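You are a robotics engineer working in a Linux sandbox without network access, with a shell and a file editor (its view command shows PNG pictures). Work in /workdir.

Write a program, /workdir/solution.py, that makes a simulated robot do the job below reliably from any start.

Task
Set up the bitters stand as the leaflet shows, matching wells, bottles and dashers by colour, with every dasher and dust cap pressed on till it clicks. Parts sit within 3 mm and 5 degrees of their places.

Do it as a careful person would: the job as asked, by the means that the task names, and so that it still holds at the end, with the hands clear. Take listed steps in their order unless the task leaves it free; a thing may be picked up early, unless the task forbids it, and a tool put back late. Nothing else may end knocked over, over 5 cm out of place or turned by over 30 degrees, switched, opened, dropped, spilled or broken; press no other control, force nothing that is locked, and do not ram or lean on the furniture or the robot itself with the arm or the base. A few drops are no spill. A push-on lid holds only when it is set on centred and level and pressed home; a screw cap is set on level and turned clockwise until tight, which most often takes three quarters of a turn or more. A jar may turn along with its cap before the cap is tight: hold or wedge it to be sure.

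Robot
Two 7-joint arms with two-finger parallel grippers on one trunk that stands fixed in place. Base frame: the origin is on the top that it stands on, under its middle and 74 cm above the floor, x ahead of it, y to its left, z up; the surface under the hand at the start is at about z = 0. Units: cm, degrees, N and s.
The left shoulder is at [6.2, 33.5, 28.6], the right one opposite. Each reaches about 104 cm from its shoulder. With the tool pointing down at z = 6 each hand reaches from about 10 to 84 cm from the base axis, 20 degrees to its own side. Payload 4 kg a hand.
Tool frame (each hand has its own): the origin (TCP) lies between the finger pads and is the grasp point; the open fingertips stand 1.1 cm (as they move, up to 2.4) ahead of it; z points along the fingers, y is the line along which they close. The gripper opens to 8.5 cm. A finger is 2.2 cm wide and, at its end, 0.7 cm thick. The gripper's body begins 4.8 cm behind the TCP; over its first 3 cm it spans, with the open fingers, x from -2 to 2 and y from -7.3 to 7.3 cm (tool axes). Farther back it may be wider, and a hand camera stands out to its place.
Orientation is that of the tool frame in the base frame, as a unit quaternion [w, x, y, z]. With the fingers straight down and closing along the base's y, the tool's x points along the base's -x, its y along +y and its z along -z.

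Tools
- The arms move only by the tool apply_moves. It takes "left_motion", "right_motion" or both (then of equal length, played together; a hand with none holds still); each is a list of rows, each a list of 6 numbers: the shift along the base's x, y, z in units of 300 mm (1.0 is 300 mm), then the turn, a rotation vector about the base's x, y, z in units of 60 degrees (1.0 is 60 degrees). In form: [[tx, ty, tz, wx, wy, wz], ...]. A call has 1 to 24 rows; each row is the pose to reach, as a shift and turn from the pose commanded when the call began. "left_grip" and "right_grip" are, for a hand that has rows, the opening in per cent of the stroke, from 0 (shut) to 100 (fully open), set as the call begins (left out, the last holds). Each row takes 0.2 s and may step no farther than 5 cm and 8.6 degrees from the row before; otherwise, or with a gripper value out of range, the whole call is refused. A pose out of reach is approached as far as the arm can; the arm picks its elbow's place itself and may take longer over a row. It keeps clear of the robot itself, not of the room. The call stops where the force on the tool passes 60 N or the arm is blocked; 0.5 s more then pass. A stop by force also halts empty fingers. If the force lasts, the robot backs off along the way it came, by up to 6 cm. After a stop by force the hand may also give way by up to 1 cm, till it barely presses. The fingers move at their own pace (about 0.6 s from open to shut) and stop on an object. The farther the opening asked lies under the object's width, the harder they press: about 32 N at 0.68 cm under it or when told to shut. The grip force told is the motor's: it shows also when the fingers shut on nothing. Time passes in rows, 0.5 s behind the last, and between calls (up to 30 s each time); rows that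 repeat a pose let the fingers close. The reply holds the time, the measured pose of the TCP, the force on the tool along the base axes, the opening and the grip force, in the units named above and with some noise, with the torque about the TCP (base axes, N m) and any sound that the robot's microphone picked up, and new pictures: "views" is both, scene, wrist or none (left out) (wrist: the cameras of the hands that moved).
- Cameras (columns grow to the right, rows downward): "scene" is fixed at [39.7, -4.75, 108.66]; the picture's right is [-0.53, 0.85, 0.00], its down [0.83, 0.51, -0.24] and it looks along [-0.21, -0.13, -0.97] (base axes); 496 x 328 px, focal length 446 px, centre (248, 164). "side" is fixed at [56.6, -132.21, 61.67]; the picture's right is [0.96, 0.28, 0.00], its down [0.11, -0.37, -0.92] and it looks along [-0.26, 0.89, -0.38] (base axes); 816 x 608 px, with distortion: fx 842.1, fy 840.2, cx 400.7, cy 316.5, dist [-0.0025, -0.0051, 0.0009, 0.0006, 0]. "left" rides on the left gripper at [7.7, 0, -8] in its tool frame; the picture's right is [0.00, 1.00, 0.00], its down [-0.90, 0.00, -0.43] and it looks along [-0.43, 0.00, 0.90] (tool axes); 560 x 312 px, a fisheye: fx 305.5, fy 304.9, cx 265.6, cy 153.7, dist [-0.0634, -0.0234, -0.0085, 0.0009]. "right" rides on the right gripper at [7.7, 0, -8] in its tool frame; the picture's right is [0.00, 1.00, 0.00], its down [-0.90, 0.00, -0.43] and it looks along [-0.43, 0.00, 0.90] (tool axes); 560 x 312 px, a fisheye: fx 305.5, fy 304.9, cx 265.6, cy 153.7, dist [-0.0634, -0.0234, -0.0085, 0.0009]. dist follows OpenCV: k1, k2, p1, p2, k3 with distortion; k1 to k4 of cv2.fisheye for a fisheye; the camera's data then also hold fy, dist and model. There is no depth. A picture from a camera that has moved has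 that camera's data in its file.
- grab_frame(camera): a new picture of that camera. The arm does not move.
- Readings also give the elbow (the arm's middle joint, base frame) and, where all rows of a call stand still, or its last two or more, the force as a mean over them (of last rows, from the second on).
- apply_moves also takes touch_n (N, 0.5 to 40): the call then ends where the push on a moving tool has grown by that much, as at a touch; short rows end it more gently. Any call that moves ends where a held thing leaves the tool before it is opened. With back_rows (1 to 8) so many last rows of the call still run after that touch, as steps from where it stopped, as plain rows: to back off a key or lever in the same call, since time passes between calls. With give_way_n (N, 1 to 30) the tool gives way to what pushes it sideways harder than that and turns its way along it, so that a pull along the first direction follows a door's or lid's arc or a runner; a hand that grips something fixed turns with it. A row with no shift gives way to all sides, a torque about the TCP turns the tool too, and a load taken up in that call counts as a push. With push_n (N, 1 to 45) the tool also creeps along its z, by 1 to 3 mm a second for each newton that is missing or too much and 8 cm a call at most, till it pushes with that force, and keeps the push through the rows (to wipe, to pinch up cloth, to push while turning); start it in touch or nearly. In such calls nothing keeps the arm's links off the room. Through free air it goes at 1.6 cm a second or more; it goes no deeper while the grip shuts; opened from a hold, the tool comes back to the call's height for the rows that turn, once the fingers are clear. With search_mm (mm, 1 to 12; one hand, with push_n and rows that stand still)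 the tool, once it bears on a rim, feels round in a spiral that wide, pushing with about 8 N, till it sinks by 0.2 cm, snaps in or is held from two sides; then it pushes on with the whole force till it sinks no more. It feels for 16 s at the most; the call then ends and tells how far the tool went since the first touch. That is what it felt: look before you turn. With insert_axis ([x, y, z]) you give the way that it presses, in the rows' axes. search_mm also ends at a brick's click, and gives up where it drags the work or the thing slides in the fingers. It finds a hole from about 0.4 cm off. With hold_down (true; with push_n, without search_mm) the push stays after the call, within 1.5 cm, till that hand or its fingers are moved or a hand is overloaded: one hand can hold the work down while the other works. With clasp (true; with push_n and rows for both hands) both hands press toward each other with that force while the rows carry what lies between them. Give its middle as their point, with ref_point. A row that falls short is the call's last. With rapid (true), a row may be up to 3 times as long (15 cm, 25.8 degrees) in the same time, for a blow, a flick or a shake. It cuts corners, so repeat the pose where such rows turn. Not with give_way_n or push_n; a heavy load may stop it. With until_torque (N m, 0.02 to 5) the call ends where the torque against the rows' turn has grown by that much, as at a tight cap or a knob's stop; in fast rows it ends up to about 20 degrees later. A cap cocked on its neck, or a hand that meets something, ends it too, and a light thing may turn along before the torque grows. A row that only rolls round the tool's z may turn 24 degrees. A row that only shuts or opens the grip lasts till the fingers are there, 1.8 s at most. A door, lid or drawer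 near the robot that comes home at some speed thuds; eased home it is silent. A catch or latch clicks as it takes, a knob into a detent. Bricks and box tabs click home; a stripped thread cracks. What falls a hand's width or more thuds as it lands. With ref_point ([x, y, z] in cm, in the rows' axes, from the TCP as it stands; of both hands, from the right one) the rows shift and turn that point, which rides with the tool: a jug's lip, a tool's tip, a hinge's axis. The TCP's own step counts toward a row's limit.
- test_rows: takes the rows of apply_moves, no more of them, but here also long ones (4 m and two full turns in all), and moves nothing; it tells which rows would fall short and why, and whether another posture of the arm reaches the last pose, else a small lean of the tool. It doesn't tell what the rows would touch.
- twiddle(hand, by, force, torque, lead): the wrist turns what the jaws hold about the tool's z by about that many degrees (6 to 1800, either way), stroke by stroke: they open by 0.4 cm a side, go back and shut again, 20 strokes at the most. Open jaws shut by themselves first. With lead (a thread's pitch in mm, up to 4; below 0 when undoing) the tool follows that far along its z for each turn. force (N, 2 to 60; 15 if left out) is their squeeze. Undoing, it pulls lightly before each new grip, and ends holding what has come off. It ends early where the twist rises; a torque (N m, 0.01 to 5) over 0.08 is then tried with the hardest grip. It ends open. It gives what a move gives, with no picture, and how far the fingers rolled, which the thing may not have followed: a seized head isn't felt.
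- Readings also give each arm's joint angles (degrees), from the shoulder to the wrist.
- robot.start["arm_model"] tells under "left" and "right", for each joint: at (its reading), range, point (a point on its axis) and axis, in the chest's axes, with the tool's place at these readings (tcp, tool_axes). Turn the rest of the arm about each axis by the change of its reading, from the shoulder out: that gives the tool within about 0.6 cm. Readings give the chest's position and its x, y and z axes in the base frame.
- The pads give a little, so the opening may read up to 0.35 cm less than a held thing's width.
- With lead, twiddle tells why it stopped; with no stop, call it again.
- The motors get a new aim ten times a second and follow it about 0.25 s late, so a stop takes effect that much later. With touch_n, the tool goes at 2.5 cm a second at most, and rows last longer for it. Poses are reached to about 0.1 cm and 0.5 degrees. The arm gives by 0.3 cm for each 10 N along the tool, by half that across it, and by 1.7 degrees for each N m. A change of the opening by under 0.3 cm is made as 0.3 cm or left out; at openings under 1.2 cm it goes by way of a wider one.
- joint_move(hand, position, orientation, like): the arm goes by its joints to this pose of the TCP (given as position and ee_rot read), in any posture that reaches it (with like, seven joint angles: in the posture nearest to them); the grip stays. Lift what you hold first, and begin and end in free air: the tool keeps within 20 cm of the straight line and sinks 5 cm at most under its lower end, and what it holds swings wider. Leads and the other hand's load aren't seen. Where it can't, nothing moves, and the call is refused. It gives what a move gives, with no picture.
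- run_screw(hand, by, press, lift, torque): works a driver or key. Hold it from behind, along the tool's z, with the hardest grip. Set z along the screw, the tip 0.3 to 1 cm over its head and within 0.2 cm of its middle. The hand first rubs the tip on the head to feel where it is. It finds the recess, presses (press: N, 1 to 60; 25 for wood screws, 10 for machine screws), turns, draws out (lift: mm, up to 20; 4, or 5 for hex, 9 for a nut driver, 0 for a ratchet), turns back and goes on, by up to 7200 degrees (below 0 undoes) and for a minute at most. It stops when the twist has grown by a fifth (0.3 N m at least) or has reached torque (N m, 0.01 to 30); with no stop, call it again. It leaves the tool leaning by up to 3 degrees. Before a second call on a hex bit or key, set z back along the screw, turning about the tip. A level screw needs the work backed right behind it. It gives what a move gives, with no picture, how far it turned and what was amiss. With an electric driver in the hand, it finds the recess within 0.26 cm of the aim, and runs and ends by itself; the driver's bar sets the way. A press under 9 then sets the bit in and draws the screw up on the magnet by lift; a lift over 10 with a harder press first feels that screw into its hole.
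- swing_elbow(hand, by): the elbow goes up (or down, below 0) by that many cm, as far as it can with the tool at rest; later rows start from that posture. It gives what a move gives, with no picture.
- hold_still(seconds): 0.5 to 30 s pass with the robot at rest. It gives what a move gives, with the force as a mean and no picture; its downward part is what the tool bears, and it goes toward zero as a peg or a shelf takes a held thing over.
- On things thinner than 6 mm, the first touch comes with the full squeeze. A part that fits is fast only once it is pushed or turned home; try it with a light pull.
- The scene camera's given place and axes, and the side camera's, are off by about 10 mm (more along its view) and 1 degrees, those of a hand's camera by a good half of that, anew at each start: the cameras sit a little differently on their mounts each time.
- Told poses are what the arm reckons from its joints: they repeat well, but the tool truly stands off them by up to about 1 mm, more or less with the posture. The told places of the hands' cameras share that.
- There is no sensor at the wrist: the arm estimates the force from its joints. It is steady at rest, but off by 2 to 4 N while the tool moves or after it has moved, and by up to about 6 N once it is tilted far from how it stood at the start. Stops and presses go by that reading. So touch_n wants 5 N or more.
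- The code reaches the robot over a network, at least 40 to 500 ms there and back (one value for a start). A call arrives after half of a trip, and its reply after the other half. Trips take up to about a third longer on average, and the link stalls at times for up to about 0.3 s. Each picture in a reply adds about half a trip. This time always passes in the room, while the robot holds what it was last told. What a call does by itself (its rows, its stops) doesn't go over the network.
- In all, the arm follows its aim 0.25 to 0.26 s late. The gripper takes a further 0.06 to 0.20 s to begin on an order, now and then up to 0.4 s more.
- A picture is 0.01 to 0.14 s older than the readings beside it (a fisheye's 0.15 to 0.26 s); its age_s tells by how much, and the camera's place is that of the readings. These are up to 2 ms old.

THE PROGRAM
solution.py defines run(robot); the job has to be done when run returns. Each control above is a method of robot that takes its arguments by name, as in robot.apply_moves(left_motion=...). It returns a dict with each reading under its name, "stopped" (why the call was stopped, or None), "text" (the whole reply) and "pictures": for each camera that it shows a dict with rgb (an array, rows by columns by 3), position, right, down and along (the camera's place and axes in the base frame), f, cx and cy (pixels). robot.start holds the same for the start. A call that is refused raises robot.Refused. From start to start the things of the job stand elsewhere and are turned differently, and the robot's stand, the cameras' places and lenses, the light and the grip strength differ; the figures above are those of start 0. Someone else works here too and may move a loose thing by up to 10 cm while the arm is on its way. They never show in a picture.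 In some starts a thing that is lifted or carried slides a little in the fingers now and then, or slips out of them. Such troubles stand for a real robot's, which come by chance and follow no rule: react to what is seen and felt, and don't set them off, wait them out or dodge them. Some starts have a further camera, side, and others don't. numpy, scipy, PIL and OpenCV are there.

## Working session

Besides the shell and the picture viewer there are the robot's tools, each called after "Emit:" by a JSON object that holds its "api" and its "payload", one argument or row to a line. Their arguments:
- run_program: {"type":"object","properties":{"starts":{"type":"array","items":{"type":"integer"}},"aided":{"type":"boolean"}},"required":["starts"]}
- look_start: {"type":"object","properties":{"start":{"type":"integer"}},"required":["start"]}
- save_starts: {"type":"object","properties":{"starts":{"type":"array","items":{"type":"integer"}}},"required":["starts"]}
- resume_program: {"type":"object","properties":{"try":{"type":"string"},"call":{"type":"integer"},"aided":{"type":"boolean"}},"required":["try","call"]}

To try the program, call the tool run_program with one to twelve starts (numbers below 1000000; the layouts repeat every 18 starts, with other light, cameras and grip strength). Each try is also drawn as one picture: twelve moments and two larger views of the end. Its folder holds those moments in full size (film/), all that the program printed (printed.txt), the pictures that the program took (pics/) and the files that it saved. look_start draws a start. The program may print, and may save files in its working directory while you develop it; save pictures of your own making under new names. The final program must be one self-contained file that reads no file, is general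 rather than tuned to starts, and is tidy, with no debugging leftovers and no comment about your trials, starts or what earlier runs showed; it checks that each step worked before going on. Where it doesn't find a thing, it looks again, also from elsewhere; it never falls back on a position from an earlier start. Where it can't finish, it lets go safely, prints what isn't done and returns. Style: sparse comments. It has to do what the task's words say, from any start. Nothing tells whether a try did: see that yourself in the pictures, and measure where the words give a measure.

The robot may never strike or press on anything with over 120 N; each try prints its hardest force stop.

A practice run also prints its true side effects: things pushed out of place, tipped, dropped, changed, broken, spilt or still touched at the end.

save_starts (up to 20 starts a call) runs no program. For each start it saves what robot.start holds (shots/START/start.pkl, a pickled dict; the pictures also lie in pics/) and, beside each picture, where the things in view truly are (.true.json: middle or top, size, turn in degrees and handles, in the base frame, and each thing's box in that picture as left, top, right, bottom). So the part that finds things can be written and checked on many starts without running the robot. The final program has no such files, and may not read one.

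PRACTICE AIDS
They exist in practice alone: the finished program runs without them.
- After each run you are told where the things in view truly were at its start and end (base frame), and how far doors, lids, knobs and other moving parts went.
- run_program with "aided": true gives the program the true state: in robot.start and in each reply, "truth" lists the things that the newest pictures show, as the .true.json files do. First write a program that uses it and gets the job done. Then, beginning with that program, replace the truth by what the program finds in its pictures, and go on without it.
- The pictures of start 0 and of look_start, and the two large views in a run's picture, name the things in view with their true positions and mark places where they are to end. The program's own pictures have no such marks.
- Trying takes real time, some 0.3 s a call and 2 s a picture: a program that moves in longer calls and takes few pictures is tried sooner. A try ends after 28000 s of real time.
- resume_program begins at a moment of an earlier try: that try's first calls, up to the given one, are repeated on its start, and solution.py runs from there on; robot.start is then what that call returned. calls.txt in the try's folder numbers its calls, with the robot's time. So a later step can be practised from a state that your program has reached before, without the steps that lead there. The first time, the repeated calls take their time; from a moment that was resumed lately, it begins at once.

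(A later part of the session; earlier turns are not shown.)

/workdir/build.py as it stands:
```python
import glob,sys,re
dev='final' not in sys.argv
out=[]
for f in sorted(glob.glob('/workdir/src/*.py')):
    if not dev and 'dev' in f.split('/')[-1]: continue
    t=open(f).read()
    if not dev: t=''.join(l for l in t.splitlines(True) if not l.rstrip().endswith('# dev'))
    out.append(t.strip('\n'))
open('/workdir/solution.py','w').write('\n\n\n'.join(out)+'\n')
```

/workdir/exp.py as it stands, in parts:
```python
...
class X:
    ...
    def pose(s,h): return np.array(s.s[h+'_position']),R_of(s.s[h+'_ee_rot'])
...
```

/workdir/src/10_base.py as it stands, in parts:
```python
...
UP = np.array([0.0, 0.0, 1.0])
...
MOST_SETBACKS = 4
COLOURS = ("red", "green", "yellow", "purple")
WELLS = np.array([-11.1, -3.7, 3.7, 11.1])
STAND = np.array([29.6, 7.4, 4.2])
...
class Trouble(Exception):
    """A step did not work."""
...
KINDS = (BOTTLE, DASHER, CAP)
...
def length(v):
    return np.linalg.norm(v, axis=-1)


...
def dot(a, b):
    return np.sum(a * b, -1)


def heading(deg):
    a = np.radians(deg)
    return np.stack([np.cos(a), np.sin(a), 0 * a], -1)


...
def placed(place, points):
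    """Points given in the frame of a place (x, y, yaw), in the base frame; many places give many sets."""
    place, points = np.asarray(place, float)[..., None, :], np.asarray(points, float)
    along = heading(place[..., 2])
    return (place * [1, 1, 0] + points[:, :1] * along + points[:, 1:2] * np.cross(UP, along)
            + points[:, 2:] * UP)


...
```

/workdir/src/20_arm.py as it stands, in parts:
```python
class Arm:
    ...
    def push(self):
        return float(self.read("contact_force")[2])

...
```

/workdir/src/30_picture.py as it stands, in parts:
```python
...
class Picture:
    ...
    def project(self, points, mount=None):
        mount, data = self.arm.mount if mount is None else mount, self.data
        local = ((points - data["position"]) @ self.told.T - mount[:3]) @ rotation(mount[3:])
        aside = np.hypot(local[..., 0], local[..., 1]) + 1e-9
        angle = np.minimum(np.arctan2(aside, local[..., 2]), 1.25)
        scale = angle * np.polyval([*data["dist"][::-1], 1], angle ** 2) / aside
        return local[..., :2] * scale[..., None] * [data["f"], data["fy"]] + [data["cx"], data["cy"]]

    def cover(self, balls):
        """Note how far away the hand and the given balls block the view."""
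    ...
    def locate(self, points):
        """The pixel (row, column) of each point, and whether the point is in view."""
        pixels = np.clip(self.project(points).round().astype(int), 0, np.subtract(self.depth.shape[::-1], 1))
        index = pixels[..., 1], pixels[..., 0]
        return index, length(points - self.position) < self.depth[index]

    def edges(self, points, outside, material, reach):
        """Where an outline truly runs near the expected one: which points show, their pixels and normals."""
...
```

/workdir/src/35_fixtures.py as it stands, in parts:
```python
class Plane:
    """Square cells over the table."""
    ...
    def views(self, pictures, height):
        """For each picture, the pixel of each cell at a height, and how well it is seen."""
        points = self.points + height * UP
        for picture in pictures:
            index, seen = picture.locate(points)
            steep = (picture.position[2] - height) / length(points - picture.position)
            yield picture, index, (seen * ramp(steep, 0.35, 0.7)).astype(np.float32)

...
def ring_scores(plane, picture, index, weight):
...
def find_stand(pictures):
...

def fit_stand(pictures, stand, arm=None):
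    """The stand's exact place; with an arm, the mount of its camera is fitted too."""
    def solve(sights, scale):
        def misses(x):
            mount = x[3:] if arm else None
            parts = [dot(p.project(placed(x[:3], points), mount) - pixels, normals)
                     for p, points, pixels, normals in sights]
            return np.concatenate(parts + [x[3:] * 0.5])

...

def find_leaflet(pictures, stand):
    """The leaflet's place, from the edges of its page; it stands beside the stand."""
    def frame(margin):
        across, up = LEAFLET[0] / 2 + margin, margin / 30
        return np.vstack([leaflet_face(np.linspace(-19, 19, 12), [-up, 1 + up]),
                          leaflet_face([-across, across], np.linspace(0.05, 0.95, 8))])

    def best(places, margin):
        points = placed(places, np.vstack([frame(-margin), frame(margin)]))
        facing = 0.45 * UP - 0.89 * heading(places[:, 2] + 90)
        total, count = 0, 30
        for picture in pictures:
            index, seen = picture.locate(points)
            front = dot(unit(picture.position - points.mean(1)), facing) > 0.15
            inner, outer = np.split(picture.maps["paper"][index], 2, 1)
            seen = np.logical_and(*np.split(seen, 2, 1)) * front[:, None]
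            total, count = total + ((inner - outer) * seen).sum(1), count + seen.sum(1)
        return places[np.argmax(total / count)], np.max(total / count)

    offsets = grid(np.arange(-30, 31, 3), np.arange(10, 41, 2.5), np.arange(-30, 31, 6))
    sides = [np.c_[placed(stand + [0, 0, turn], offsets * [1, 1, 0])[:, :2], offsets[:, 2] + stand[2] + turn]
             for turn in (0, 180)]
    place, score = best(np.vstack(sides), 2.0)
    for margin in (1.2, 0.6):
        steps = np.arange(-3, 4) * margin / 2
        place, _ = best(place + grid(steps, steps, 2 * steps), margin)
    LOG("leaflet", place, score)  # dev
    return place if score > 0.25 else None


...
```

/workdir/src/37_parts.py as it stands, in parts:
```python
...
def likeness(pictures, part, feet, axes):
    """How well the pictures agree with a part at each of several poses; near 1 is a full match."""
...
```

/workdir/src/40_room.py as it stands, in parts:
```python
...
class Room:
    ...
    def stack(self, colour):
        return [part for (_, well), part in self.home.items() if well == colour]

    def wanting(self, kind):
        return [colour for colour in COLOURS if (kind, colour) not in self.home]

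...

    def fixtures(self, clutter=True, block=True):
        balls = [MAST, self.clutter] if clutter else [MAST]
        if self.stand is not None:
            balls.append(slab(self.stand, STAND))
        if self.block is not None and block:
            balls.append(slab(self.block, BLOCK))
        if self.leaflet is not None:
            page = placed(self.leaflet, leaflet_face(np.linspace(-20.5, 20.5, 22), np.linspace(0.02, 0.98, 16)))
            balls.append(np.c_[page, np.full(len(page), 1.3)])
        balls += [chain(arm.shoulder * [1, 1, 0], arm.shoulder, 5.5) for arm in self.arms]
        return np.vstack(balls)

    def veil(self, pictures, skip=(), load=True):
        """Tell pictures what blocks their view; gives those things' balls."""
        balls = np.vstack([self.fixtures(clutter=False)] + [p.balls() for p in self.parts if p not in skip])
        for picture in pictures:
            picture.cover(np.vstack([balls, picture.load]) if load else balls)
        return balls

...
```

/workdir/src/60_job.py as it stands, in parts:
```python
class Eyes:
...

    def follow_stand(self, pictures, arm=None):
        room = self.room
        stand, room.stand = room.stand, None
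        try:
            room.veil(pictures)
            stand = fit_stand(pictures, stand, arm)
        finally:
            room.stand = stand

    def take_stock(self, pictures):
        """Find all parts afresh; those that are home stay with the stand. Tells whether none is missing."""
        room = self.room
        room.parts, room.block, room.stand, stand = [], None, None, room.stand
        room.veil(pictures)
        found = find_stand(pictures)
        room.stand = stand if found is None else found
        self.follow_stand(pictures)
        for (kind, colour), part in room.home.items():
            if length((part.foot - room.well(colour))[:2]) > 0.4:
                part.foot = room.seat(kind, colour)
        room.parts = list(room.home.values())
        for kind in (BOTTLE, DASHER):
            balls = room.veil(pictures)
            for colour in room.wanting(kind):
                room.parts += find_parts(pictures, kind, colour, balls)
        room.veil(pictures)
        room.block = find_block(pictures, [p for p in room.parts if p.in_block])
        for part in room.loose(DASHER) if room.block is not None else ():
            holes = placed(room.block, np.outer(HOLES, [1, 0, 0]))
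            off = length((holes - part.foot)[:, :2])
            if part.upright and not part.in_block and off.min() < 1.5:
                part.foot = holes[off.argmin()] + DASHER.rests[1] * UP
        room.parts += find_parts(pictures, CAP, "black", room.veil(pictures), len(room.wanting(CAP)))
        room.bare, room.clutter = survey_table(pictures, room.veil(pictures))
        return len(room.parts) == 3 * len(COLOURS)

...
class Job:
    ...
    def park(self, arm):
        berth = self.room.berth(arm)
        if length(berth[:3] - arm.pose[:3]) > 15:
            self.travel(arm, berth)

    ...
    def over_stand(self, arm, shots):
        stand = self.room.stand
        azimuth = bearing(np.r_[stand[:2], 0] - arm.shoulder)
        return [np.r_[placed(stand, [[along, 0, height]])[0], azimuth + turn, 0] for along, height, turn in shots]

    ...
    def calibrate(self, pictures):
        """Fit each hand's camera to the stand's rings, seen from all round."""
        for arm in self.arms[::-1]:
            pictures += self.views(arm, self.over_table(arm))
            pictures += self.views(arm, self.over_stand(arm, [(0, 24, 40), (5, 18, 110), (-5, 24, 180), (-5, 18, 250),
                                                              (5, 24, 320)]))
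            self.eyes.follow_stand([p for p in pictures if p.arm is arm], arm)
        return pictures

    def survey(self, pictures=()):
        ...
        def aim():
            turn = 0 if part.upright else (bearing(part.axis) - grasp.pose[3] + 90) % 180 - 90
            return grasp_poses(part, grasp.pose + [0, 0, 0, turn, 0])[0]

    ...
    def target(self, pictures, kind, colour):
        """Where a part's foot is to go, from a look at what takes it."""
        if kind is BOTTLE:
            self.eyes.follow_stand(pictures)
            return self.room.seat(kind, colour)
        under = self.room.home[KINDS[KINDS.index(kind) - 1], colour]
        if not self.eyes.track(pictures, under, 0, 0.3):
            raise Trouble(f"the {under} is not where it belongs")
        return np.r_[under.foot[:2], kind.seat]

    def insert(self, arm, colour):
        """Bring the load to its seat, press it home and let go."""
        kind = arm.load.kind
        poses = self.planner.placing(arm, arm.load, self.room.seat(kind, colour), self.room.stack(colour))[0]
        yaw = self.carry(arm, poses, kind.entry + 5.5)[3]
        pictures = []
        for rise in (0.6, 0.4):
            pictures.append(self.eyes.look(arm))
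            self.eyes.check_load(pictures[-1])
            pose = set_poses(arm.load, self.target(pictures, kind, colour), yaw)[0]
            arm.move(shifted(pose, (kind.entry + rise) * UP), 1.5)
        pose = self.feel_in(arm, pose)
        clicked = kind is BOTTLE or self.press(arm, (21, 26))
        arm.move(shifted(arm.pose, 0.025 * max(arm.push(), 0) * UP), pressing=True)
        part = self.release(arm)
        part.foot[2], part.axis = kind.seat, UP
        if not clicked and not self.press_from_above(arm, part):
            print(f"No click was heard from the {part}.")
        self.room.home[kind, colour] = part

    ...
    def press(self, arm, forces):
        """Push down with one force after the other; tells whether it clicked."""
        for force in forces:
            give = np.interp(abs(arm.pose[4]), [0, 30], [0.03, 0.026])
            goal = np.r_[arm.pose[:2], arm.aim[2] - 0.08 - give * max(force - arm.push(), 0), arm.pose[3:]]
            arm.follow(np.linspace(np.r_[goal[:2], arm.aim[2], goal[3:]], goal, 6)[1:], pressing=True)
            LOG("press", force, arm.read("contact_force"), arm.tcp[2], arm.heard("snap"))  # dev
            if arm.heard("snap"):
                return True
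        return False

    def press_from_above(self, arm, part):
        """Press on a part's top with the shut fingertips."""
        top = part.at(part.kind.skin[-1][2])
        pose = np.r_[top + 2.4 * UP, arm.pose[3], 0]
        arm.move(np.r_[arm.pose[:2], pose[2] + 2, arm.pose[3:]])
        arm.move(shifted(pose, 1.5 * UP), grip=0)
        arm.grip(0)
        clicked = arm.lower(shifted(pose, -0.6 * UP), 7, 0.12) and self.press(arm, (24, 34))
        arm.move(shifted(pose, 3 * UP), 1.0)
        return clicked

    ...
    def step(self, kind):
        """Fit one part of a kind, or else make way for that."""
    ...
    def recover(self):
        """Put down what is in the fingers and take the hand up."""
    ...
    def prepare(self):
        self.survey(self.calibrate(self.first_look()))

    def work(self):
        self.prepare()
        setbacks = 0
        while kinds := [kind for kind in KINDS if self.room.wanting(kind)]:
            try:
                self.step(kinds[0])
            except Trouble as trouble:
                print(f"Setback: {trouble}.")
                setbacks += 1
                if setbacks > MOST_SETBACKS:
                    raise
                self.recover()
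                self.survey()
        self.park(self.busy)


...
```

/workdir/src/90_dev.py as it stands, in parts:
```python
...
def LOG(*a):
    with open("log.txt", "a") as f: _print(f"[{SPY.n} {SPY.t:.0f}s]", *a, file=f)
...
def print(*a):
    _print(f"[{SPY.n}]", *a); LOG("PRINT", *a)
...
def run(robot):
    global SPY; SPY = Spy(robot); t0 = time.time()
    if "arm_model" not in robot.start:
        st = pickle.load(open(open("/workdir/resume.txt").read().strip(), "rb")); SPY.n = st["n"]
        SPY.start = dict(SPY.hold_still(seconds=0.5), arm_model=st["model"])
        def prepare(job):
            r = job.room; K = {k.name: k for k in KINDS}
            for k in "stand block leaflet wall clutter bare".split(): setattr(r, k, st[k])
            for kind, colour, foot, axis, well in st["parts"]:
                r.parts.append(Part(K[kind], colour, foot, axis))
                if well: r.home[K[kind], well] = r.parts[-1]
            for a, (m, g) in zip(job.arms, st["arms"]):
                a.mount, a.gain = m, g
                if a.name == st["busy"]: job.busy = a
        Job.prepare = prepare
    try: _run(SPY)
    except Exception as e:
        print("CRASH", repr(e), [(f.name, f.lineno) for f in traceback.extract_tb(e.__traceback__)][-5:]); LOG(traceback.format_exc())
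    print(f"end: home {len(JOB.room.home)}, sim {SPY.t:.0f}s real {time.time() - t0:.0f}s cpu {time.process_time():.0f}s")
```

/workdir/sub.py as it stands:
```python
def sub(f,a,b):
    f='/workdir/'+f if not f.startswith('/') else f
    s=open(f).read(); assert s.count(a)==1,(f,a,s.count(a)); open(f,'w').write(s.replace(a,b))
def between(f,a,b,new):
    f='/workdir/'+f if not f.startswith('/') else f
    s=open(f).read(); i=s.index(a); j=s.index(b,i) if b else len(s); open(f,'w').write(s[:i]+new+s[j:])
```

Emit:
{"api": "run_program", "payload": {
  "starts": [39]
}}

```text
start 39: the program ran to its end; ended at 721 s after 379 calls; force stops 0; side effects: bit lemon is still touched; picture: runs/019_start39/film.png
truly, at the start (base frame, cm): bitters stand middle [32.0, -3.2, 2.1], turned -88.0 degrees; red bitters bottle middle [12.8, 13.1, 6.8], turned 125.0 degrees; green bitters bottle middle [26.7, 33.0, 6.8], turned 97.0 degrees; yellow bitters bottle middle [8.5, 24.3, 6.8], turned -171.0 degrees; purple bitters bottle middle [39.3, 19.9, 6.8], turned -46.0 degrees; red dasher middle [29.1, -22.8, 3.0], turned -155.0 degrees; dust cap middle [41.7, -18.9, 1.1], turned 123.0 degrees; green dasher middle [21.3, -9.8, 3.0], turned 75.0 degrees; dust cap middle [39.3, -36.8, 1.1], turned -154.0 degrees; yellow dasher middle [30.4, -34.9, 1.3], turned -91.0 degrees; dust cap middle [51.2, -22.6, 1.1], turned -123.0 degrees; purple dasher middle [16.1, -18.4, 3.0], turned 147.0 degrees; dust cap middle [37.4, -27.3, 1.1], turned -175.0 degrees; leaflet middle [58.5, 3.0, 13.3], turned -95.0 degrees; nozzle middle [36.3, -58.6, 2.5], turned 172.0 degrees; nozzle rest middle [36.3, -59.5, 0.7], turned -90.0 degrees
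truly, at the end (base frame, cm): bitters stand middle [32.0, -3.2, 2.1], turned -88.0 degrees; red bitters bottle middle [31.7, 7.9, 8.0], turned 125.0 degrees; green bitters bottle middle [31.8, 0.5, 8.0], turned 113.0 degrees; yellow bitters bottle middle [32.3, -6.9, 16.5], turned 172.0 degrees; purple bitters bottle middle [32.6, -14.2, 8.0], turned -61.0 degrees; red dasher middle [29.1, -22.8, 3.0], turned -155.0 degrees; dust cap middle [41.7, -18.9, 1.1], turned 123.0 degrees; green dasher middle [21.3, -9.8, 3.0], turned 75.0 degrees; dust cap middle [39.3, -36.8, 1.1], turned -154.0 degrees; yellow dasher middle [30.4, -34.9, 1.3], turned -91.0 degrees; dust cap middle [51.2, -22.6, 1.1], turned -123.0 degrees; purple dasher middle [16.1, -18.4, 3.0], turned 147.0 degrees; dust cap middle [37.4, -27.3, 1.1], turned -175.0 degrees; leaflet middle [58.5, 3.0, 13.3], turned -95.0 degrees; drying block middle [22.3, -27.0, 1.0], turned -90.0 degrees
[146] Setback: the stand's rings are not in view.
[225] Setback: the stand's rings are not in view.
[280] Setback: the stand's rings are not in view.
[330] Setback: the stand's rings are not in view.
[379] Setback: the stand's rings are not in view.
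[379] CRASH Trouble("the stand's rings are not in view") [('step', 1453), ('insert', 1381), ('target', 1365), ('follow_stand', 1146), ('fit_stand', 524)]
[379] end: home 3, sim 720s real 608s cpu 71s
```

```bash
cd /workdir && grep -v "^\[[0-9]* [0-9]*s\]    " runs/019_start39/log.txt | head -60 | cut -c1-170; ls runs/019_start39 | tr '\n' ' ' | cut -c1-400; ls runs/019_start39/pics | grep png | tr '\n' ' ' | cut -c1-900
```

```text
[18 33s] stand [ 31.6  -3.6 272. ] 0.8390292
[18 33s] leaflet [ 58.57   3.06 264.2 ] 0.7057638804117838
[52 88s] fit_stand [ 32.02  -3.16 272.45] [-0.06, 0.35, -0.07, 0.13, 0.58, 0.48] 0.37 3248
[87 151s] fit_stand [ 32.01  -3.14 272.39] [-0.17, -0.09, -0.11, -0.46, 0.14, -0.37] 0.37 2924
[87 151s] stand [ 31.6  -3.6 270. ] 0.9183131
[87 151s] fit_stand [ 32.01  -3.15 272.42]  0.37 6159
[87 151s] block [ 22.4 -26.8  90. ] 0.7991459
[89 176s] pick purple bottle left [ 39.3  20.   13.6 270.    0. ] 4.57 11.1
[90 176s] track purple bottle [-0.04 -0.07 -0.  ] 0.74 0.66
[93 181s] track purple bottle [ 0.01 -0.    0.01] 1.0 0.64
[94 184s] grip 2.24 40.4 [-0.05  0.09 13.6 ]
[99 191s] load [ 0.05 -0.01 -0.02] 0.1 0.78
[99 191s] fit_stand [ 32.01  -3.12 272.32]  0.29 98
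[101 194s] load [-0.01  0.02  0.  ] 0.2 0.87
[101 194s] fit_stand [ 32.02  -3.14 272.3 ]  0.31 190
[104 204s] feel [0. 0.] dz 0.08 [-0.6  0.   2.3] [ 0.05 -0.01]
[114 233s] pick red bottle right [ 12.8  13.1  13.6 120.    0. ] 4.57 10.1
[115 233s] track red bottle [ 0.01 -0.06  0.02] 0.7 0.72
[118 238s] track red bottle [-0.   -0.01  0.05] 1.0 0.66
[119 240s] grip 2.28 39.4 [ 0.03 -0.03 13.56]
[124 247s] load [-0.13  0.05 -0.02] 0.5 0.77
[124 247s] fit_stand [ 32.05  -3.17 272.74]  0.32 105
[126 250s] load [-0.03 -0.01 -0.02] 0.1 0.8
[126 250s] fit_stand [ 32.03  -3.17 272.7 ]  0.33 203
[129 260s] feel [0. 0.] dz 0.16 [-1.1 -1.9  1.6] [ 0.05 -0.03]
[135 270s] pick green bottle right [ 26.9  32.8  13.6 120.  -15. ] 4.57 10.4
[136 270s] track green bottle [-0.04 -0.06 -0.04] 0.86 0.71
[139 275s] track green bottle [-0.02  0.02 -0.  ] 1.0 0.71
[140 277s] grip 2.28 39.5 [ 3.24 -0.07 13.24]
[146 288s] load [-0.05 -0.02 -0.05] 0.3 0.75
[146 288s] PRINT Setback: the stand's rings are not in view.
[151 294s] load [0.07 0.   0.03] 0.0 0.79
[153 300s] set down 0.07725163438321836 2.0
[191 362s] stand [ 32.   -2.4 292. ] 0.3993671
[191 362s] fit_stand [ 32.01  -3.15 272.44]  0.42 2492
[191 362s] block [ 22.4 -26.8  90. ] 0.69781685
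[193 380s] pick green bottle left [ 17.9   1.1  13.6 105.    0. ] 4.57 11.1
[194 380s] track green bottle [ 0.05 -0.05  0.  ] 0.67 0.68
[197 384s] track green bottle [-0.    0.01 -0.01] 1.0 0.61
[198 386s] grip 2.28 39.6 [ 0.02  0.06 13.59]
[203 393s] load [-0.18  0.02 -0.05] 1.0 0.81
[203 393s] fit_stand [ 31.99  -3.14 272.47]  0.31 100
[205 396s] load [-0.02 -0.03 -0.02] 0.1 0.71
[205 396s] fit_stand [ 32.    -3.15 272.43]  0.33 198
[208 406s] feel [0. 0.] dz 0.18 [0.  0.9 0.3] [-0.02 -0.06]
[214 416s] pick yellow bottle left [  8.4  24.   13.5 105.  -30. ] 4.57 9.0
[215 416s] track yellow bottle [0.19 0.01 0.  ] 0.65 0.53
[218 421s] track yellow bottle [-0.02  0.01  0.01] 1.0 0.51
[219 424s] grip 2.31 39.3 [ 6.16  0.04 11.95]
[225 434s] load [-0.1  -0.01  0.17] 0.6 0.55
[225 434s] PRINT Setback: the stand's rings are not in view.
[231 442s] load [-0.12 -0.02  0.12] 0.7 0.7
[233 449s] set down 0.010633689123922707 1.4
[267 506s] stand [ 31.2  -2.8 298. ] 0.26127756
[267 506s] fit_stand [ 31.51  -3.21 280.27]  0.76 1571
[267 506s] block [ 22.4 -26.8  90. ] 0.7118082
[269 516s] pick yellow bottle right [ 17.7   3.6  13.6 285.    0. ] 4.57 11.1
[270 516s] track yellow bottle [ 0.06 -0.02 -0.01] 0.8 0.68
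[273 521s] track yellow bottle [-0.01 -0.    0.02] 1.0 0.64
[274 523s] grip 2.28 39.8 [-0.08 -0.03 13.57]
calls.txt film film.png log.txt pics printed.txt solution.py state_0087.pkl state_0107.pkl state_0132.pkl state_0191.pkl state_0211.pkl state_0267.pkl state_0318.pkl state_0366.pkl 
000_left.png 000_right.png 000_scene.png 000_side.png 004_left.png 007_left.png 009_left.png 012_left.png 014_right.png 017_right.png 019_right.png 022_right.png 030_right.png 033_right.png 037_right.png 041_right.png 045_right.png 050_right.png 055_right.png 060_right.png 065_right.png 075_left.png 078_left.png 082_left.png 085_left.png 089_left.png 094_left.png 098_left.png 103_left.png 107_left.png 111_left.png 114_left.png 121_left.png 124_left.png 141_right.png 144_right.png 151_right.png 153_right.png 164_right.png 167_right.png 175_right.png 181_right.png 191_right.png 194_right.png 197_right.png 201_right.png 204_right.png 212_left.png 215_left.png 218_left.png 221_left.png 224_left.png 228_left.png 231_left.png 237_left.png 239_left.png 250_left.png 254_left.png 261_left.png 267_left.png 279_left.png 282_left.png 286_left.png 289_left.png 297_right.png 300_right.png 303_right.pn
```

```bash
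cd /workdir && python3 - <<'E'
from sub import *
f='src/35_fixtures.py'
between(f,'def fit_stand','def find_leaflet','''def ring_middles(pictures, stand):
    """Sights of the rings' middles: picture, point in the stand's frame, pixel, directions that count."""
    sights = []
    for picture, colour in itertools.product(pictures, COLOURS):
        middle = np.array([[WELLS[COLOURS.index(colour)], 0, STAND[2]]])
        x, y, _ = placed(stand, middle)[0]
        plane = Plane(0.15, (x - 6, x + 6), (y - 6, y + 6))
        scores, seen = ring_scores(plane, *next(plane.views([picture], STAND[2])))
        score = scores[COLOURS.index(colour)] * (seen > 0.6) * (length(plane.points - [x, y, 0]) < 2.4)
        if score.max() > 0.5:
            pixel = picture.project(plane.points.reshape(-1, 3)[score.argmax()] + STAND[2] * UP)
            sights.append((picture, middle, pixel, np.eye(2)))
    return sights


def fit_stand(pictures, stand, arm=None):
    """The stand's exact place, and the share of its rings' edges that agree; None if too few are in view.

    With an arm, the mount of its camera is fitted too.
    """
    def solve(sights, scale):
        def misses(x):
            parts = [dot(p.project(placed(x[:3], points), x[3:] if arm else None) - pixels, normals)
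                     for p, points, pixels, normals in sights]
            return np.concatenate(parts + [(x[:3] - stand) * [6, 6, 2], x[3:] * 0.5])

        fit = optimize.least_squares(misses, np.r_[stand, arm.mount if arm else []], loss="cauchy", f_scale=scale)
        if arm:
            arm.mount = fit.x[3:]
        return fit.x[:3], (abs(fit.fun) < 1).sum() - len(fit.x)

    if arm:
        stand, _ = solve(ring_middles(pictures, stand), 2.0)
    for reach in (5, 3, 2, 2):
        sights, expected = [], 0
        for picture, colour, radii in itertools.product(pictures, COLOURS, ((2.62, 2.57), (3.42, 3.47))):
            middle = [WELLS[COLOURS.index(colour)], 0, STAND[2]]
            points, outside = (middle + r * heading(np.arange(0, 360, 10)) for r in radii)
            good, pixels, normals = picture.edges(placed(stand, points), placed(stand, outside), colour, reach)
            expected += picture.locate(placed(stand, points))[1].sum()
            if good.any():
                sights.append((picture, points[good], pixels, normals))
        if expected < 30:
            return stand, None
        stand, agreeing = solve(sights, 0.5)
    LOG("fit_stand", stand, arm.mount.round(2).tolist() if arm else "", expected, round(agreeing / expected, 2))  # dev
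    return stand, agreeing / expected


''')
f='src/60_job.py'
between(f,'    def follow_stand','        for (kind, colour), part in room.home','''    def track_stand(self, pictures, guess=None, arm=None):
        """Bring the stand's place up to date; tells whether it is about where it was thought to be."""
        room = self.room
        room.veil(pictures, stand=False)
        stand, agreement = fit_stand(pictures, room.stand if guess is None else guess, arm)
        if agreement and agreement > 0.5:
            room.stand = stand
        return agreement is None or agreement > 0.5

    def take_stock(self, pictures):
        """Find all parts afresh; those that are home stay with the stand. Tells whether none is missing."""
        room = self.room
        room.parts, room.block = list(room.home.values()), None
        if not self.track_stand(pictures):
            room.parts = []
            room.veil(pictures, stand=False)
            self.track_stand(pictures, find_stand(pictures))
''')
sub(f,'self.eyes.follow_stand([p for p in pictures if p.arm is arm], arm)','''if not self.eyes.track_stand([p for p in pictures if p.arm is arm], arm=arm):
                raise Trouble(f"the {arm.name} camera cannot be fitted to the stand")''')
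sub(f,'''            self.eyes.follow_stand(pictures)
''','''            if not self.eyes.track_stand(pictures):
                raise Trouble("the stand is no longer where it was")
''')
f='src/40_room.py'
sub(f,'def fixtures(self, clutter=True, block=True):','def fixtures(self, clutter=True, block=True, stand=True):')
sub(f,'if self.stand is not None:','if self.stand is not None and stand:')
sub(f,'def veil(self, pictures, skip=(), load=True):','def veil(self, pictures, skip=(), stand=True):')
sub(f,'self.fixtures(clutter=False)]','self.fixtures(clutter=False, stand=stand)]')
sub(f,'picture.cover(np.vstack([balls, picture.load]) if load else balls)','picture.cover(np.vstack([balls, picture.load]))')
E
python3 build.py; ls runs/019_start39/pics | grep pkl | head -3; echo /workdir/runs/019_start39/state_0132.pkl > resume.txt; df -h /workdir | tail -1
```

```text
004.pkl
006.pkl
008.pkl
/dev/vda        252G  1.9G   80G   3% /
```

Emit:
{"api": "resume_program", "payload": {
  "try": "runs/019_start39",
  "call": 132
}}

```text
start 39: the program ran to its end; ended at 265 s after 0 calls; force stops 0; side effects: none; picture: runs/020_start39/film.png
truly, at the start (base frame, cm): bitters stand middle [32.0, -3.2, 2.1], turned -88.0 degrees; red bitters bottle middle [12.8, 13.1, 6.8], turned 125.0 degrees; green bitters bottle middle [26.7, 33.0, 6.8], turned 97.0 degrees; yellow bitters bottle middle [8.5, 24.3, 6.8], turned -171.0 degrees; purple bitters bottle middle [39.3, 19.9, 6.8], turned -46.0 degrees; red dasher middle [29.1, -22.8, 3.0], turned -155.0 degrees; dust cap middle [41.7, -18.9, 1.1], turned 123.0 degrees; green dasher middle [21.3, -9.8, 3.0], turned 75.0 degrees; dust cap middle [39.3, -36.8, 1.1], turned -154.0 degrees; yellow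 dasher middle [30.4, -34.9, 1.3], turned -91.0 degrees; dust cap middle [51.2, -22.6, 1.1], turned -123.0 degrees; purple dasher middle [16.1, -18.4, 3.0], turned 147.0 degrees; dust cap middle [37.4, -27.3, 1.1], turned -175.0 degrees; leaflet middle [58.5, 3.0, 13.3], turned -95.0 degrees; nozzle middle [36.3, -58.6, 2.5], turned 172.0 degrees; nozzle rest middle [36.3, -59.5, 0.7], turned -90.0 degrees
truly, at the end (base frame, cm): bitters stand middle [32.0, -3.2, 2.1], turned -88.0 degrees; red bitters bottle middle [31.7, 7.9, 8.0], turned 125.0 degrees; green bitters bottle middle [26.7, 33.0, 6.8], turned 97.0 degrees; yellow bitters bottle middle [8.5, 24.3, 6.8], turned -171.0 degrees; purple bitters bottle middle [32.6, -14.2, 8.0], turned -61.0 degrees; red dasher middle [29.1, -22.8, 3.0], turned -155.0 degrees; dust cap middle [41.7, -18.9, 1.1], turned 123.0 degrees; green dasher middle [21.3, -9.8, 3.0], turned 75.0 degrees; dust cap middle [39.3, -36.8, 1.1], turned -154.0 degrees; yellow dasher middle [30.4, -34.9, 1.3], turned -91.0 degrees; dust cap middle [51.2, -22.6, 1.1], turned -123.0 degrees; purple dasher middle [16.1, -18.4, 3.0], turned 147.0 degrees; dust cap middle [37.4, -27.3, 1.1], turned -175.0 degrees; leaflet middle [58.5, 3.0, 13.3], turned -95.0 degrees; drying block middle [22.3, -27.0, 1.0], turned -90.0 degrees
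[0] CRASH KeyError('left') [('run', 1563), ('run', 1505), ('work', 1489), ('prepare', 1486), ('first_look', 1250)]
[0] end: home 0, sim 0s real 0s cpu 1s
```

```bash
cd /workdir && sed -i 's/if "arm_model" not in robot.start:/if robot.start["t"] > 1:/' src/90_dev.py && python3 build.py
```

```text
(no output)
```

Emit:
{"api": "resume_program", "payload": {
  "try": "runs/019_start39",
  "call": 132
}}

```text
start 39: the program ran to its end; ended at 783 s after 269 calls; force stops 0; side effects: none; picture: runs/021_start39/film.png
truly, at the start (base frame, cm): bitters stand middle [32.0, -3.2, 2.1], turned -88.0 degrees; red bitters bottle middle [12.8, 13.1, 6.8], turned 125.0 degrees; green bitters bottle middle [26.7, 33.0, 6.8], turned 97.0 degrees; yellow bitters bottle middle [8.5, 24.3, 6.8], turned -171.0 degrees; purple bitters bottle middle [39.3, 19.9, 6.8], turned -46.0 degrees; red dasher middle [29.1, -22.8, 3.0], turned -155.0 degrees; dust cap middle [41.7, -18.9, 1.1], turned 123.0 degrees; green dasher middle [21.3, -9.8, 3.0], turned 75.0 degrees; dust cap middle [39.3, -36.8, 1.1], turned -154.0 degrees; yellow dasher middle [30.4, -34.9, 1.3], turned -91.0 degrees; dust cap middle [51.2, -22.6, 1.1], turned -123.0 degrees; purple dasher middle [16.1, -18.4, 3.0], turned 147.0 degrees; dust cap middle [37.4, -27.3, 1.1], turned -175.0 degrees; leaflet middle [58.5, 3.0, 13.3], turned -95.0 degrees; nozzle middle [36.3, -58.6, 2.5], turned 172.0 degrees; nozzle rest middle [36.3, -59.5, 0.7], turned -90.0 degrees
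truly, at the end (base frame, cm): bitters stand middle [32.0, -3.2, 2.1], turned -88.0 degrees; red bitters bottle middle [31.7, 7.9, 8.0], turned 125.0 degrees; green bitters bottle middle [32.0, 0.6, 8.0], turned 98.0 degrees; yellow bitters bottle middle [32.3, -6.9, 8.0], turned -171.0 degrees; purple bitters bottle middle [32.6, -14.2, 8.0], turned -62.0 degrees; red dasher middle [31.7, 7.9, 16.3], turned -140.0 degrees; dust cap middle [31.7, 7.9, 18.9], turned 123.0 degrees; green dasher middle [32.0, 0.6, 16.3], turned 74.0 degrees; dust cap middle [32.0, 0.6, 18.9], turned -154.0 degrees; yellow dasher middle [32.3, -6.9, 16.3], turned -146.0 degrees; dust cap middle [32.6, -14.2, 18.9], turned -62.0 degrees; purple dasher middle [32.6, -14.2, 16.3], turned 135.0 degrees; dust cap middle [32.3, -6.9, 18.9], turned -179.0 degrees
[401] end: home 12, sim 783s real 453s cpu 29s
```

```bash
cd /workdir && grep -v "^\[[0-9]* [0-9]*s\]    " runs/021_start39/log.txt | sed -n '20,200p' | sed 's/  */ /g; s/ [0-9]*s\]/]/' | cut -c1-110 | awk '{printf "%s | ", $0; if ($0 ~ /press|set down/) printf "\n"}'
```

```text
[182] track green dasher [ 0.01 -0.02 0. ] 0.82 0.87 | [185] track green dasher [-0.01 -0.02 -0.04] 1.0 0.84 | [186] grip 2.69 39.5 [ 0.55 -0.06 3.63] | [191] load [-0.02 -0.07 -0.02] 0.2 0.77 | [191] track green bottle [0.09 0.04 0.03] 1.0 0.63 | [193] load [-0.01 0. -0.02] 0.2 0.81 | [193] track green bottle [-0. 0.05 0.02] 1.0 0.6 | [195] feel [0. 0.] dz 1.41 [-1.4 -2.1 1. ] [0.04 0.04] | [199] feel [ 0.03 -0.13] dz 0.17 [ 1. -1. 1.] [-0.04 -0.01] | [200] press 21 [-0.1 -3.4 12.6] 17.02 False | 
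[201] apply_moves heard: snap | [201] press 26 [-2. -4.2 20.5] 16.92 True | 
[211] pick purple dasher left [ 16.1 -18.3 3.7 195. 0. ] 4.82 10.0 | [212] track purple dasher [-0.01 0. -0. ] 0.67 0.89 | [215] track purple dasher [-0. -0.04 -0.02] 1.0 0.73 | [216] grip 2.69 40.0 [ 0.01 -0.01 3.67] | [221] load [-0.02 0.03 0.01] 0.1 0.78 | [221] track purple bottle [ 0.11 -0.01 0.08] 1.0 0.69 | [223] load [0.01 0. 0.02] 0.0 0.88 | [223] track purple bottle [0.05 0.01 0.07] 1.0 0.71 | [226] feel [0. 0.] dz 0.12 [-1. 0.2 2.2] [-0.01 -0.06] | [227] press 21 [-2.1 -0.1 10.6] 17.11 False | 
[228] apply_moves heard: snap | [228] press 26 [-3.1 2.4 17.3] 17.0 True | 
[236] pick red dasher left [ 29.1 -22.8 3.6 30. 0. ] 4.82 10.6 | [237] track red dasher [-0.02 0.05 -0. ] 0.61 0.79 | [240] track red dasher [ 0.02 -0.04 -0. ] 1.0 0.68 | [241] grip 2.69 40.0 [ 0.03 -0.05 3.66] | [247] load [-0.02 -0.04 -0.01] -0.0 0.75 | [247] track red bottle [0.1 0.03 0.1 ] 1.0 0.72 | [249] load [-0. -0.01 0. ] -0.0 0.78 | [249] track red bottle [-0.04 -0.03 0.04] 1.0 0.67 | [252] feel [0. 0.] dz 0.14 [-0.8 -0.3 1.9] [ 0.04 -0.04] | [253] press 21 [-2.2 2.3 15. ] 17.06 False | 
[254] apply_moves heard: snap | [254] press 26 [-3.3 3.4 21.9] 16.97 True | 
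[257] shift yellow dasher [18. 2. 0.] None | [264] pick yellow dasher right [ 30.7 -34.9 2.7 179.6 -45. ] 4.82 6.0 | [265] track yellow dasher [-0.13 0.07 -0.02] 0.57 0.74 | [268] track yellow dasher [-0.01 -0.04 -0.03] 1.0 0.65 | [269] grip 2.69 39.8 [-1.22 0.09 3.2 ] | [275] load [-0.01 -0.09 -0.01] -0.0 0.46 | [277] set down -0.032309051169842284 1.6 | 
[283] pick yellow dasher right [ 18. 2. 3.6 135. 0. ] 4.82 10.7 | [284] track yellow dasher [-0.25 0.06 -0. ] 0.68 0.57 | [287] track yellow dasher [ 0.13 -0.17 -0.04] 1.0 0.71 | [289] grip 2.65 39.4 [-0.02 0.02 3.69] | [294] load [-0.02 0.07 0. ] 0.0 0.78 | [294] track yellow bottle [ 0.16 -0.06 0.07] 1.0 0.76 | [296] load [-0.02 0. 0. ] -0.0 0.84 | [296] track yellow bottle [ 0.02 -0.03 0.06] 1.0 0.7 | [299] feel [0. 0.] dz 0.11 [-0.9 -2.4 0.1] [-0.04 0.07] | [300] press 21 [-3.5 -2.6 14.1] 17.07 False | 
[301] apply_moves heard: snap | [301] press 26 [-5.4 -3.3 21.5] 16.93 True | 
[308] pick black dust cap right [ 41.6 -18.9 3.3 150. 0. ] 3.4800000000000004 10.7 | [309] track black dust cap [ 0.05 -0.01 -0. ] 0.85 0.98 | [312] track black dust cap [-0.03 -0.03 -0.08] 1.0 0.8 | [314] grip 1.29 39.9 [-0.02 0.02 3.31] | [319] load [-0.02 0.03 0.01] 0.3 0.94 | [319] track red dasher [-0.07 0.09 0.01] 1.0 0.64 | [321] load [-0.01 -0.01 0.02] 0.2 0.94 | [321] track red dasher [-0.01 -0. -0.02] 1.0 0.77 | [324] feel [0. 0.] dz -0.03 [-0.9 -1.7 1.4] [0.03 0.03] | [325] press 21 [-2.4 -1.9 12.2] 21.08 False | 
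[326] apply_moves heard: snap | [326] press 26 [-2.5 -4.8 17.2] 21.01 True | 
[332] pick black dust cap right [ 39.7 -37. 3.2 150. -15. ] 3.4800000000000004 10.4 | [333] track black dust cap [ 0.03 -0.04 -0.01] 0.79 0.98 | [336] track black dust cap [-0.04 -0.01 -0.04] 1.0 0.89 | [337] grip 1.29 39.9 [0.41 0.02 3.26] | [342] load [-0.04 0.06 0.03] 0.3 0.94 | [342] track green dasher [-0.02 -0.02 -0.01] 1.0 0.77 | [344] load [-0.01 -0.01 0.02] 0.2 0.88 | [344] track green dasher [-0.01 0.03 -0.01] 1.0 0.85 | [347] feel [0. 0.] dz 0.06 [ 0. -1.9 1.4] [0.05 0.04] | [348] press 21 [-1.4 -4.1 12.6] 21.12 False | 
[349] apply_moves heard: snap | [349] press 26 [-2.2 -3.8 20. ] 21.01 True | 
[355] pick black dust cap right [ 37.8 -27.5 3.2 150. -15. ] 3.4800000000000004 10.4 | [356] track black dust cap [ 0.04 -0.03 -0.01] 0.78 0.98 | [359] track black dust cap [-0.03 -0.01 -0.04] 1.0 0.75 | [360] grip 1.29 39.6 [0.45 0.04 3.24] | [365] load [-0.03 0.04 0.03] 0.3 0.94 | [365] track yellow dasher [-0.05 -0.11 -0.02] 1.0 0.87 | [367] load [-0.04 0. 0.01] 0.2 0.82 | [367] track yellow dasher [-0.01 0.01 -0. ] 1.0 0.87 | [370] feel [0. 0.] dz 0.07 [-0.1 -2.7 1.1] [0.02 0.05] | [371] press 21 [-2.4 -3.7 13. ] 21.1 False | 
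[372] apply_moves heard: snap | [372] press 26 [-3.8 -3. 21.6] 21.01 True | 
[378] pick black dust cap right [ 51.2 -23. 3.2 90. -15. ] 3.4800000000000004 10.1 | [379] track black dust cap [ 0.01 -0.02 -0.01] 0.79 0.98 | [382] track black dust cap [-0. 0.03 -0.03] 1.0 0.95 | [383] grip 1.29 39.5 [ 0.35 -0.03 3.29] | [388] load [-0. 0.03 0.03] 0.2 0.71 | [388] track purple dasher [-0.05 0.06 0. ] 1.0 0.85 | [390] load [-0.04 0.03 0.01] 0.2 0.83 | [390] track purple dasher [-0.02 0.01 0. ] 1.0 0.85 | [393] feel [0. 0.] dz 0.06 [-0.2 -1. 1.1] [-0. 0.04] | [394] press 21 [-1. -1.8 14.7] 21.12 False | 
[395] apply_moves heard: snap | [395] press 26 [-2.7 -3.4 21. ] 21.02 True | 
[401] PRINT end: home 12, sim 783s real 453s cpu 29s | 
```

View /workdir/runs/021_start39/film.png

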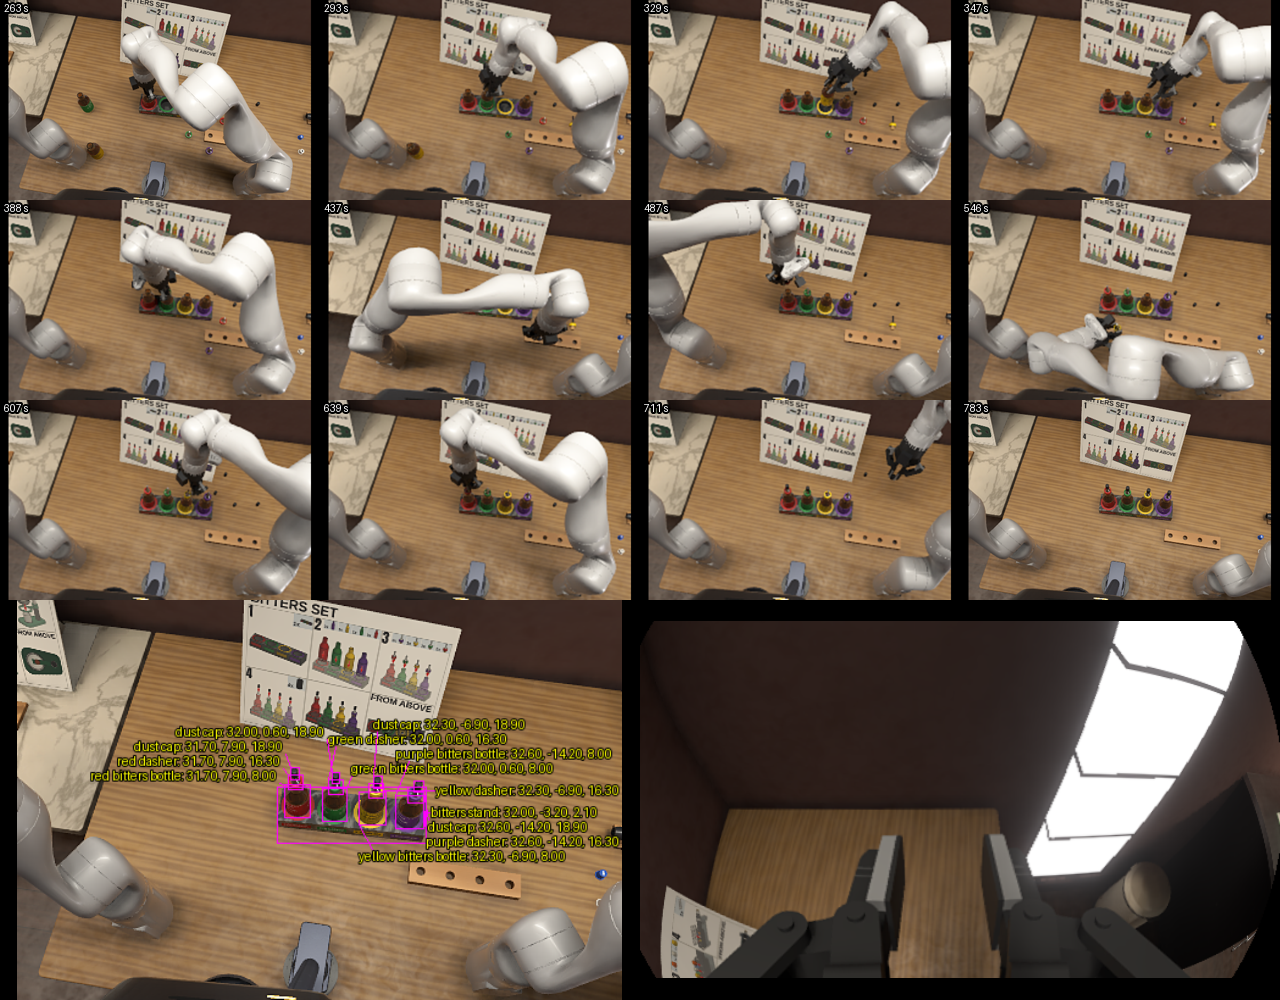

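```bash
cd /workdir && python3 - <<'E'
from sub import *
f='src/60_job.py'
sub(f,'self.press(arm, (21, 26))','self.press(arm, (20, 23, 26))')
sub(f,'self.press(arm, (24, 34))','self.press(arm, (22, 28, 34))')
sub(f,'''            give = np.interp(abs(arm.pose[4]), [0, 30], [0.03, 0.026])
            goal = np.r_[arm.pose[:2], arm.aim[2] - 0.08 - give * max(force - arm.push(), 0), arm.pose[3:]]
''','''            goal = np.r_[arm.pose[:2], arm.aim[2] - 0.08 - 0.035 * max(force - arm.push(), 0), arm.pose[3:]]
''')
between(f,'    def work(self):',None,'''    def inspect(self):
        """Look the stand over and strike out the parts that are not on it; tells whether all are."""
        pictures = self.views(self.busy, self.over_stand(self.busy, [(0, 30, 90), (0, 30, 180), (0, 30, 270)]))
        for (kind, colour), part in list(self.room.home.items()):
            self.room.veil(pictures, self.room.stack(colour))
            score = likeness(pictures, part, part.foot[None], part.axis[None])[0]
            LOG("inspect", part, round(score, 2))  # dev
        return True

    def work(self):
        self.prepare()
        setbacks = 0
        while kinds := [kind for kind in KINDS if self.room.wanting(kind)]:
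            try:
                self.step(kinds[0])
            except Trouble as trouble:
                print(f"Setback: {trouble}.")
                setbacks += 1
                if setbacks > MOST_SETBACKS:
                    raise
                self.recover()
                self.survey()
        self.inspect()
        self.park(self.busy)


def run(robot):
    Job(robot).work()
''')
E
python3 build.py; cat > lg.py <<'E'
import sys,re,glob
d=glob.glob(f'/workdir/runs/{sys.argv[1]}*')[0]; a,b=(int(x) for x in sys.argv[2:4]) if len(sys.argv)>3 else (0,99999); pat=sys.argv[4] if len(sys.argv)>4 else ''
for l in open(d+'/log.txt'):
    m=re.match(r'\[(\d+) (\d+)s\] (.*)',l)
    if m and a<=int(m[1])<=b and (pat and re.search(pat,m[3]) or not pat and not m[3].startswith('  ')): print(m[1],re.sub(r' +',' ',m[3])[:140])
E
```

```text
(no output)
```

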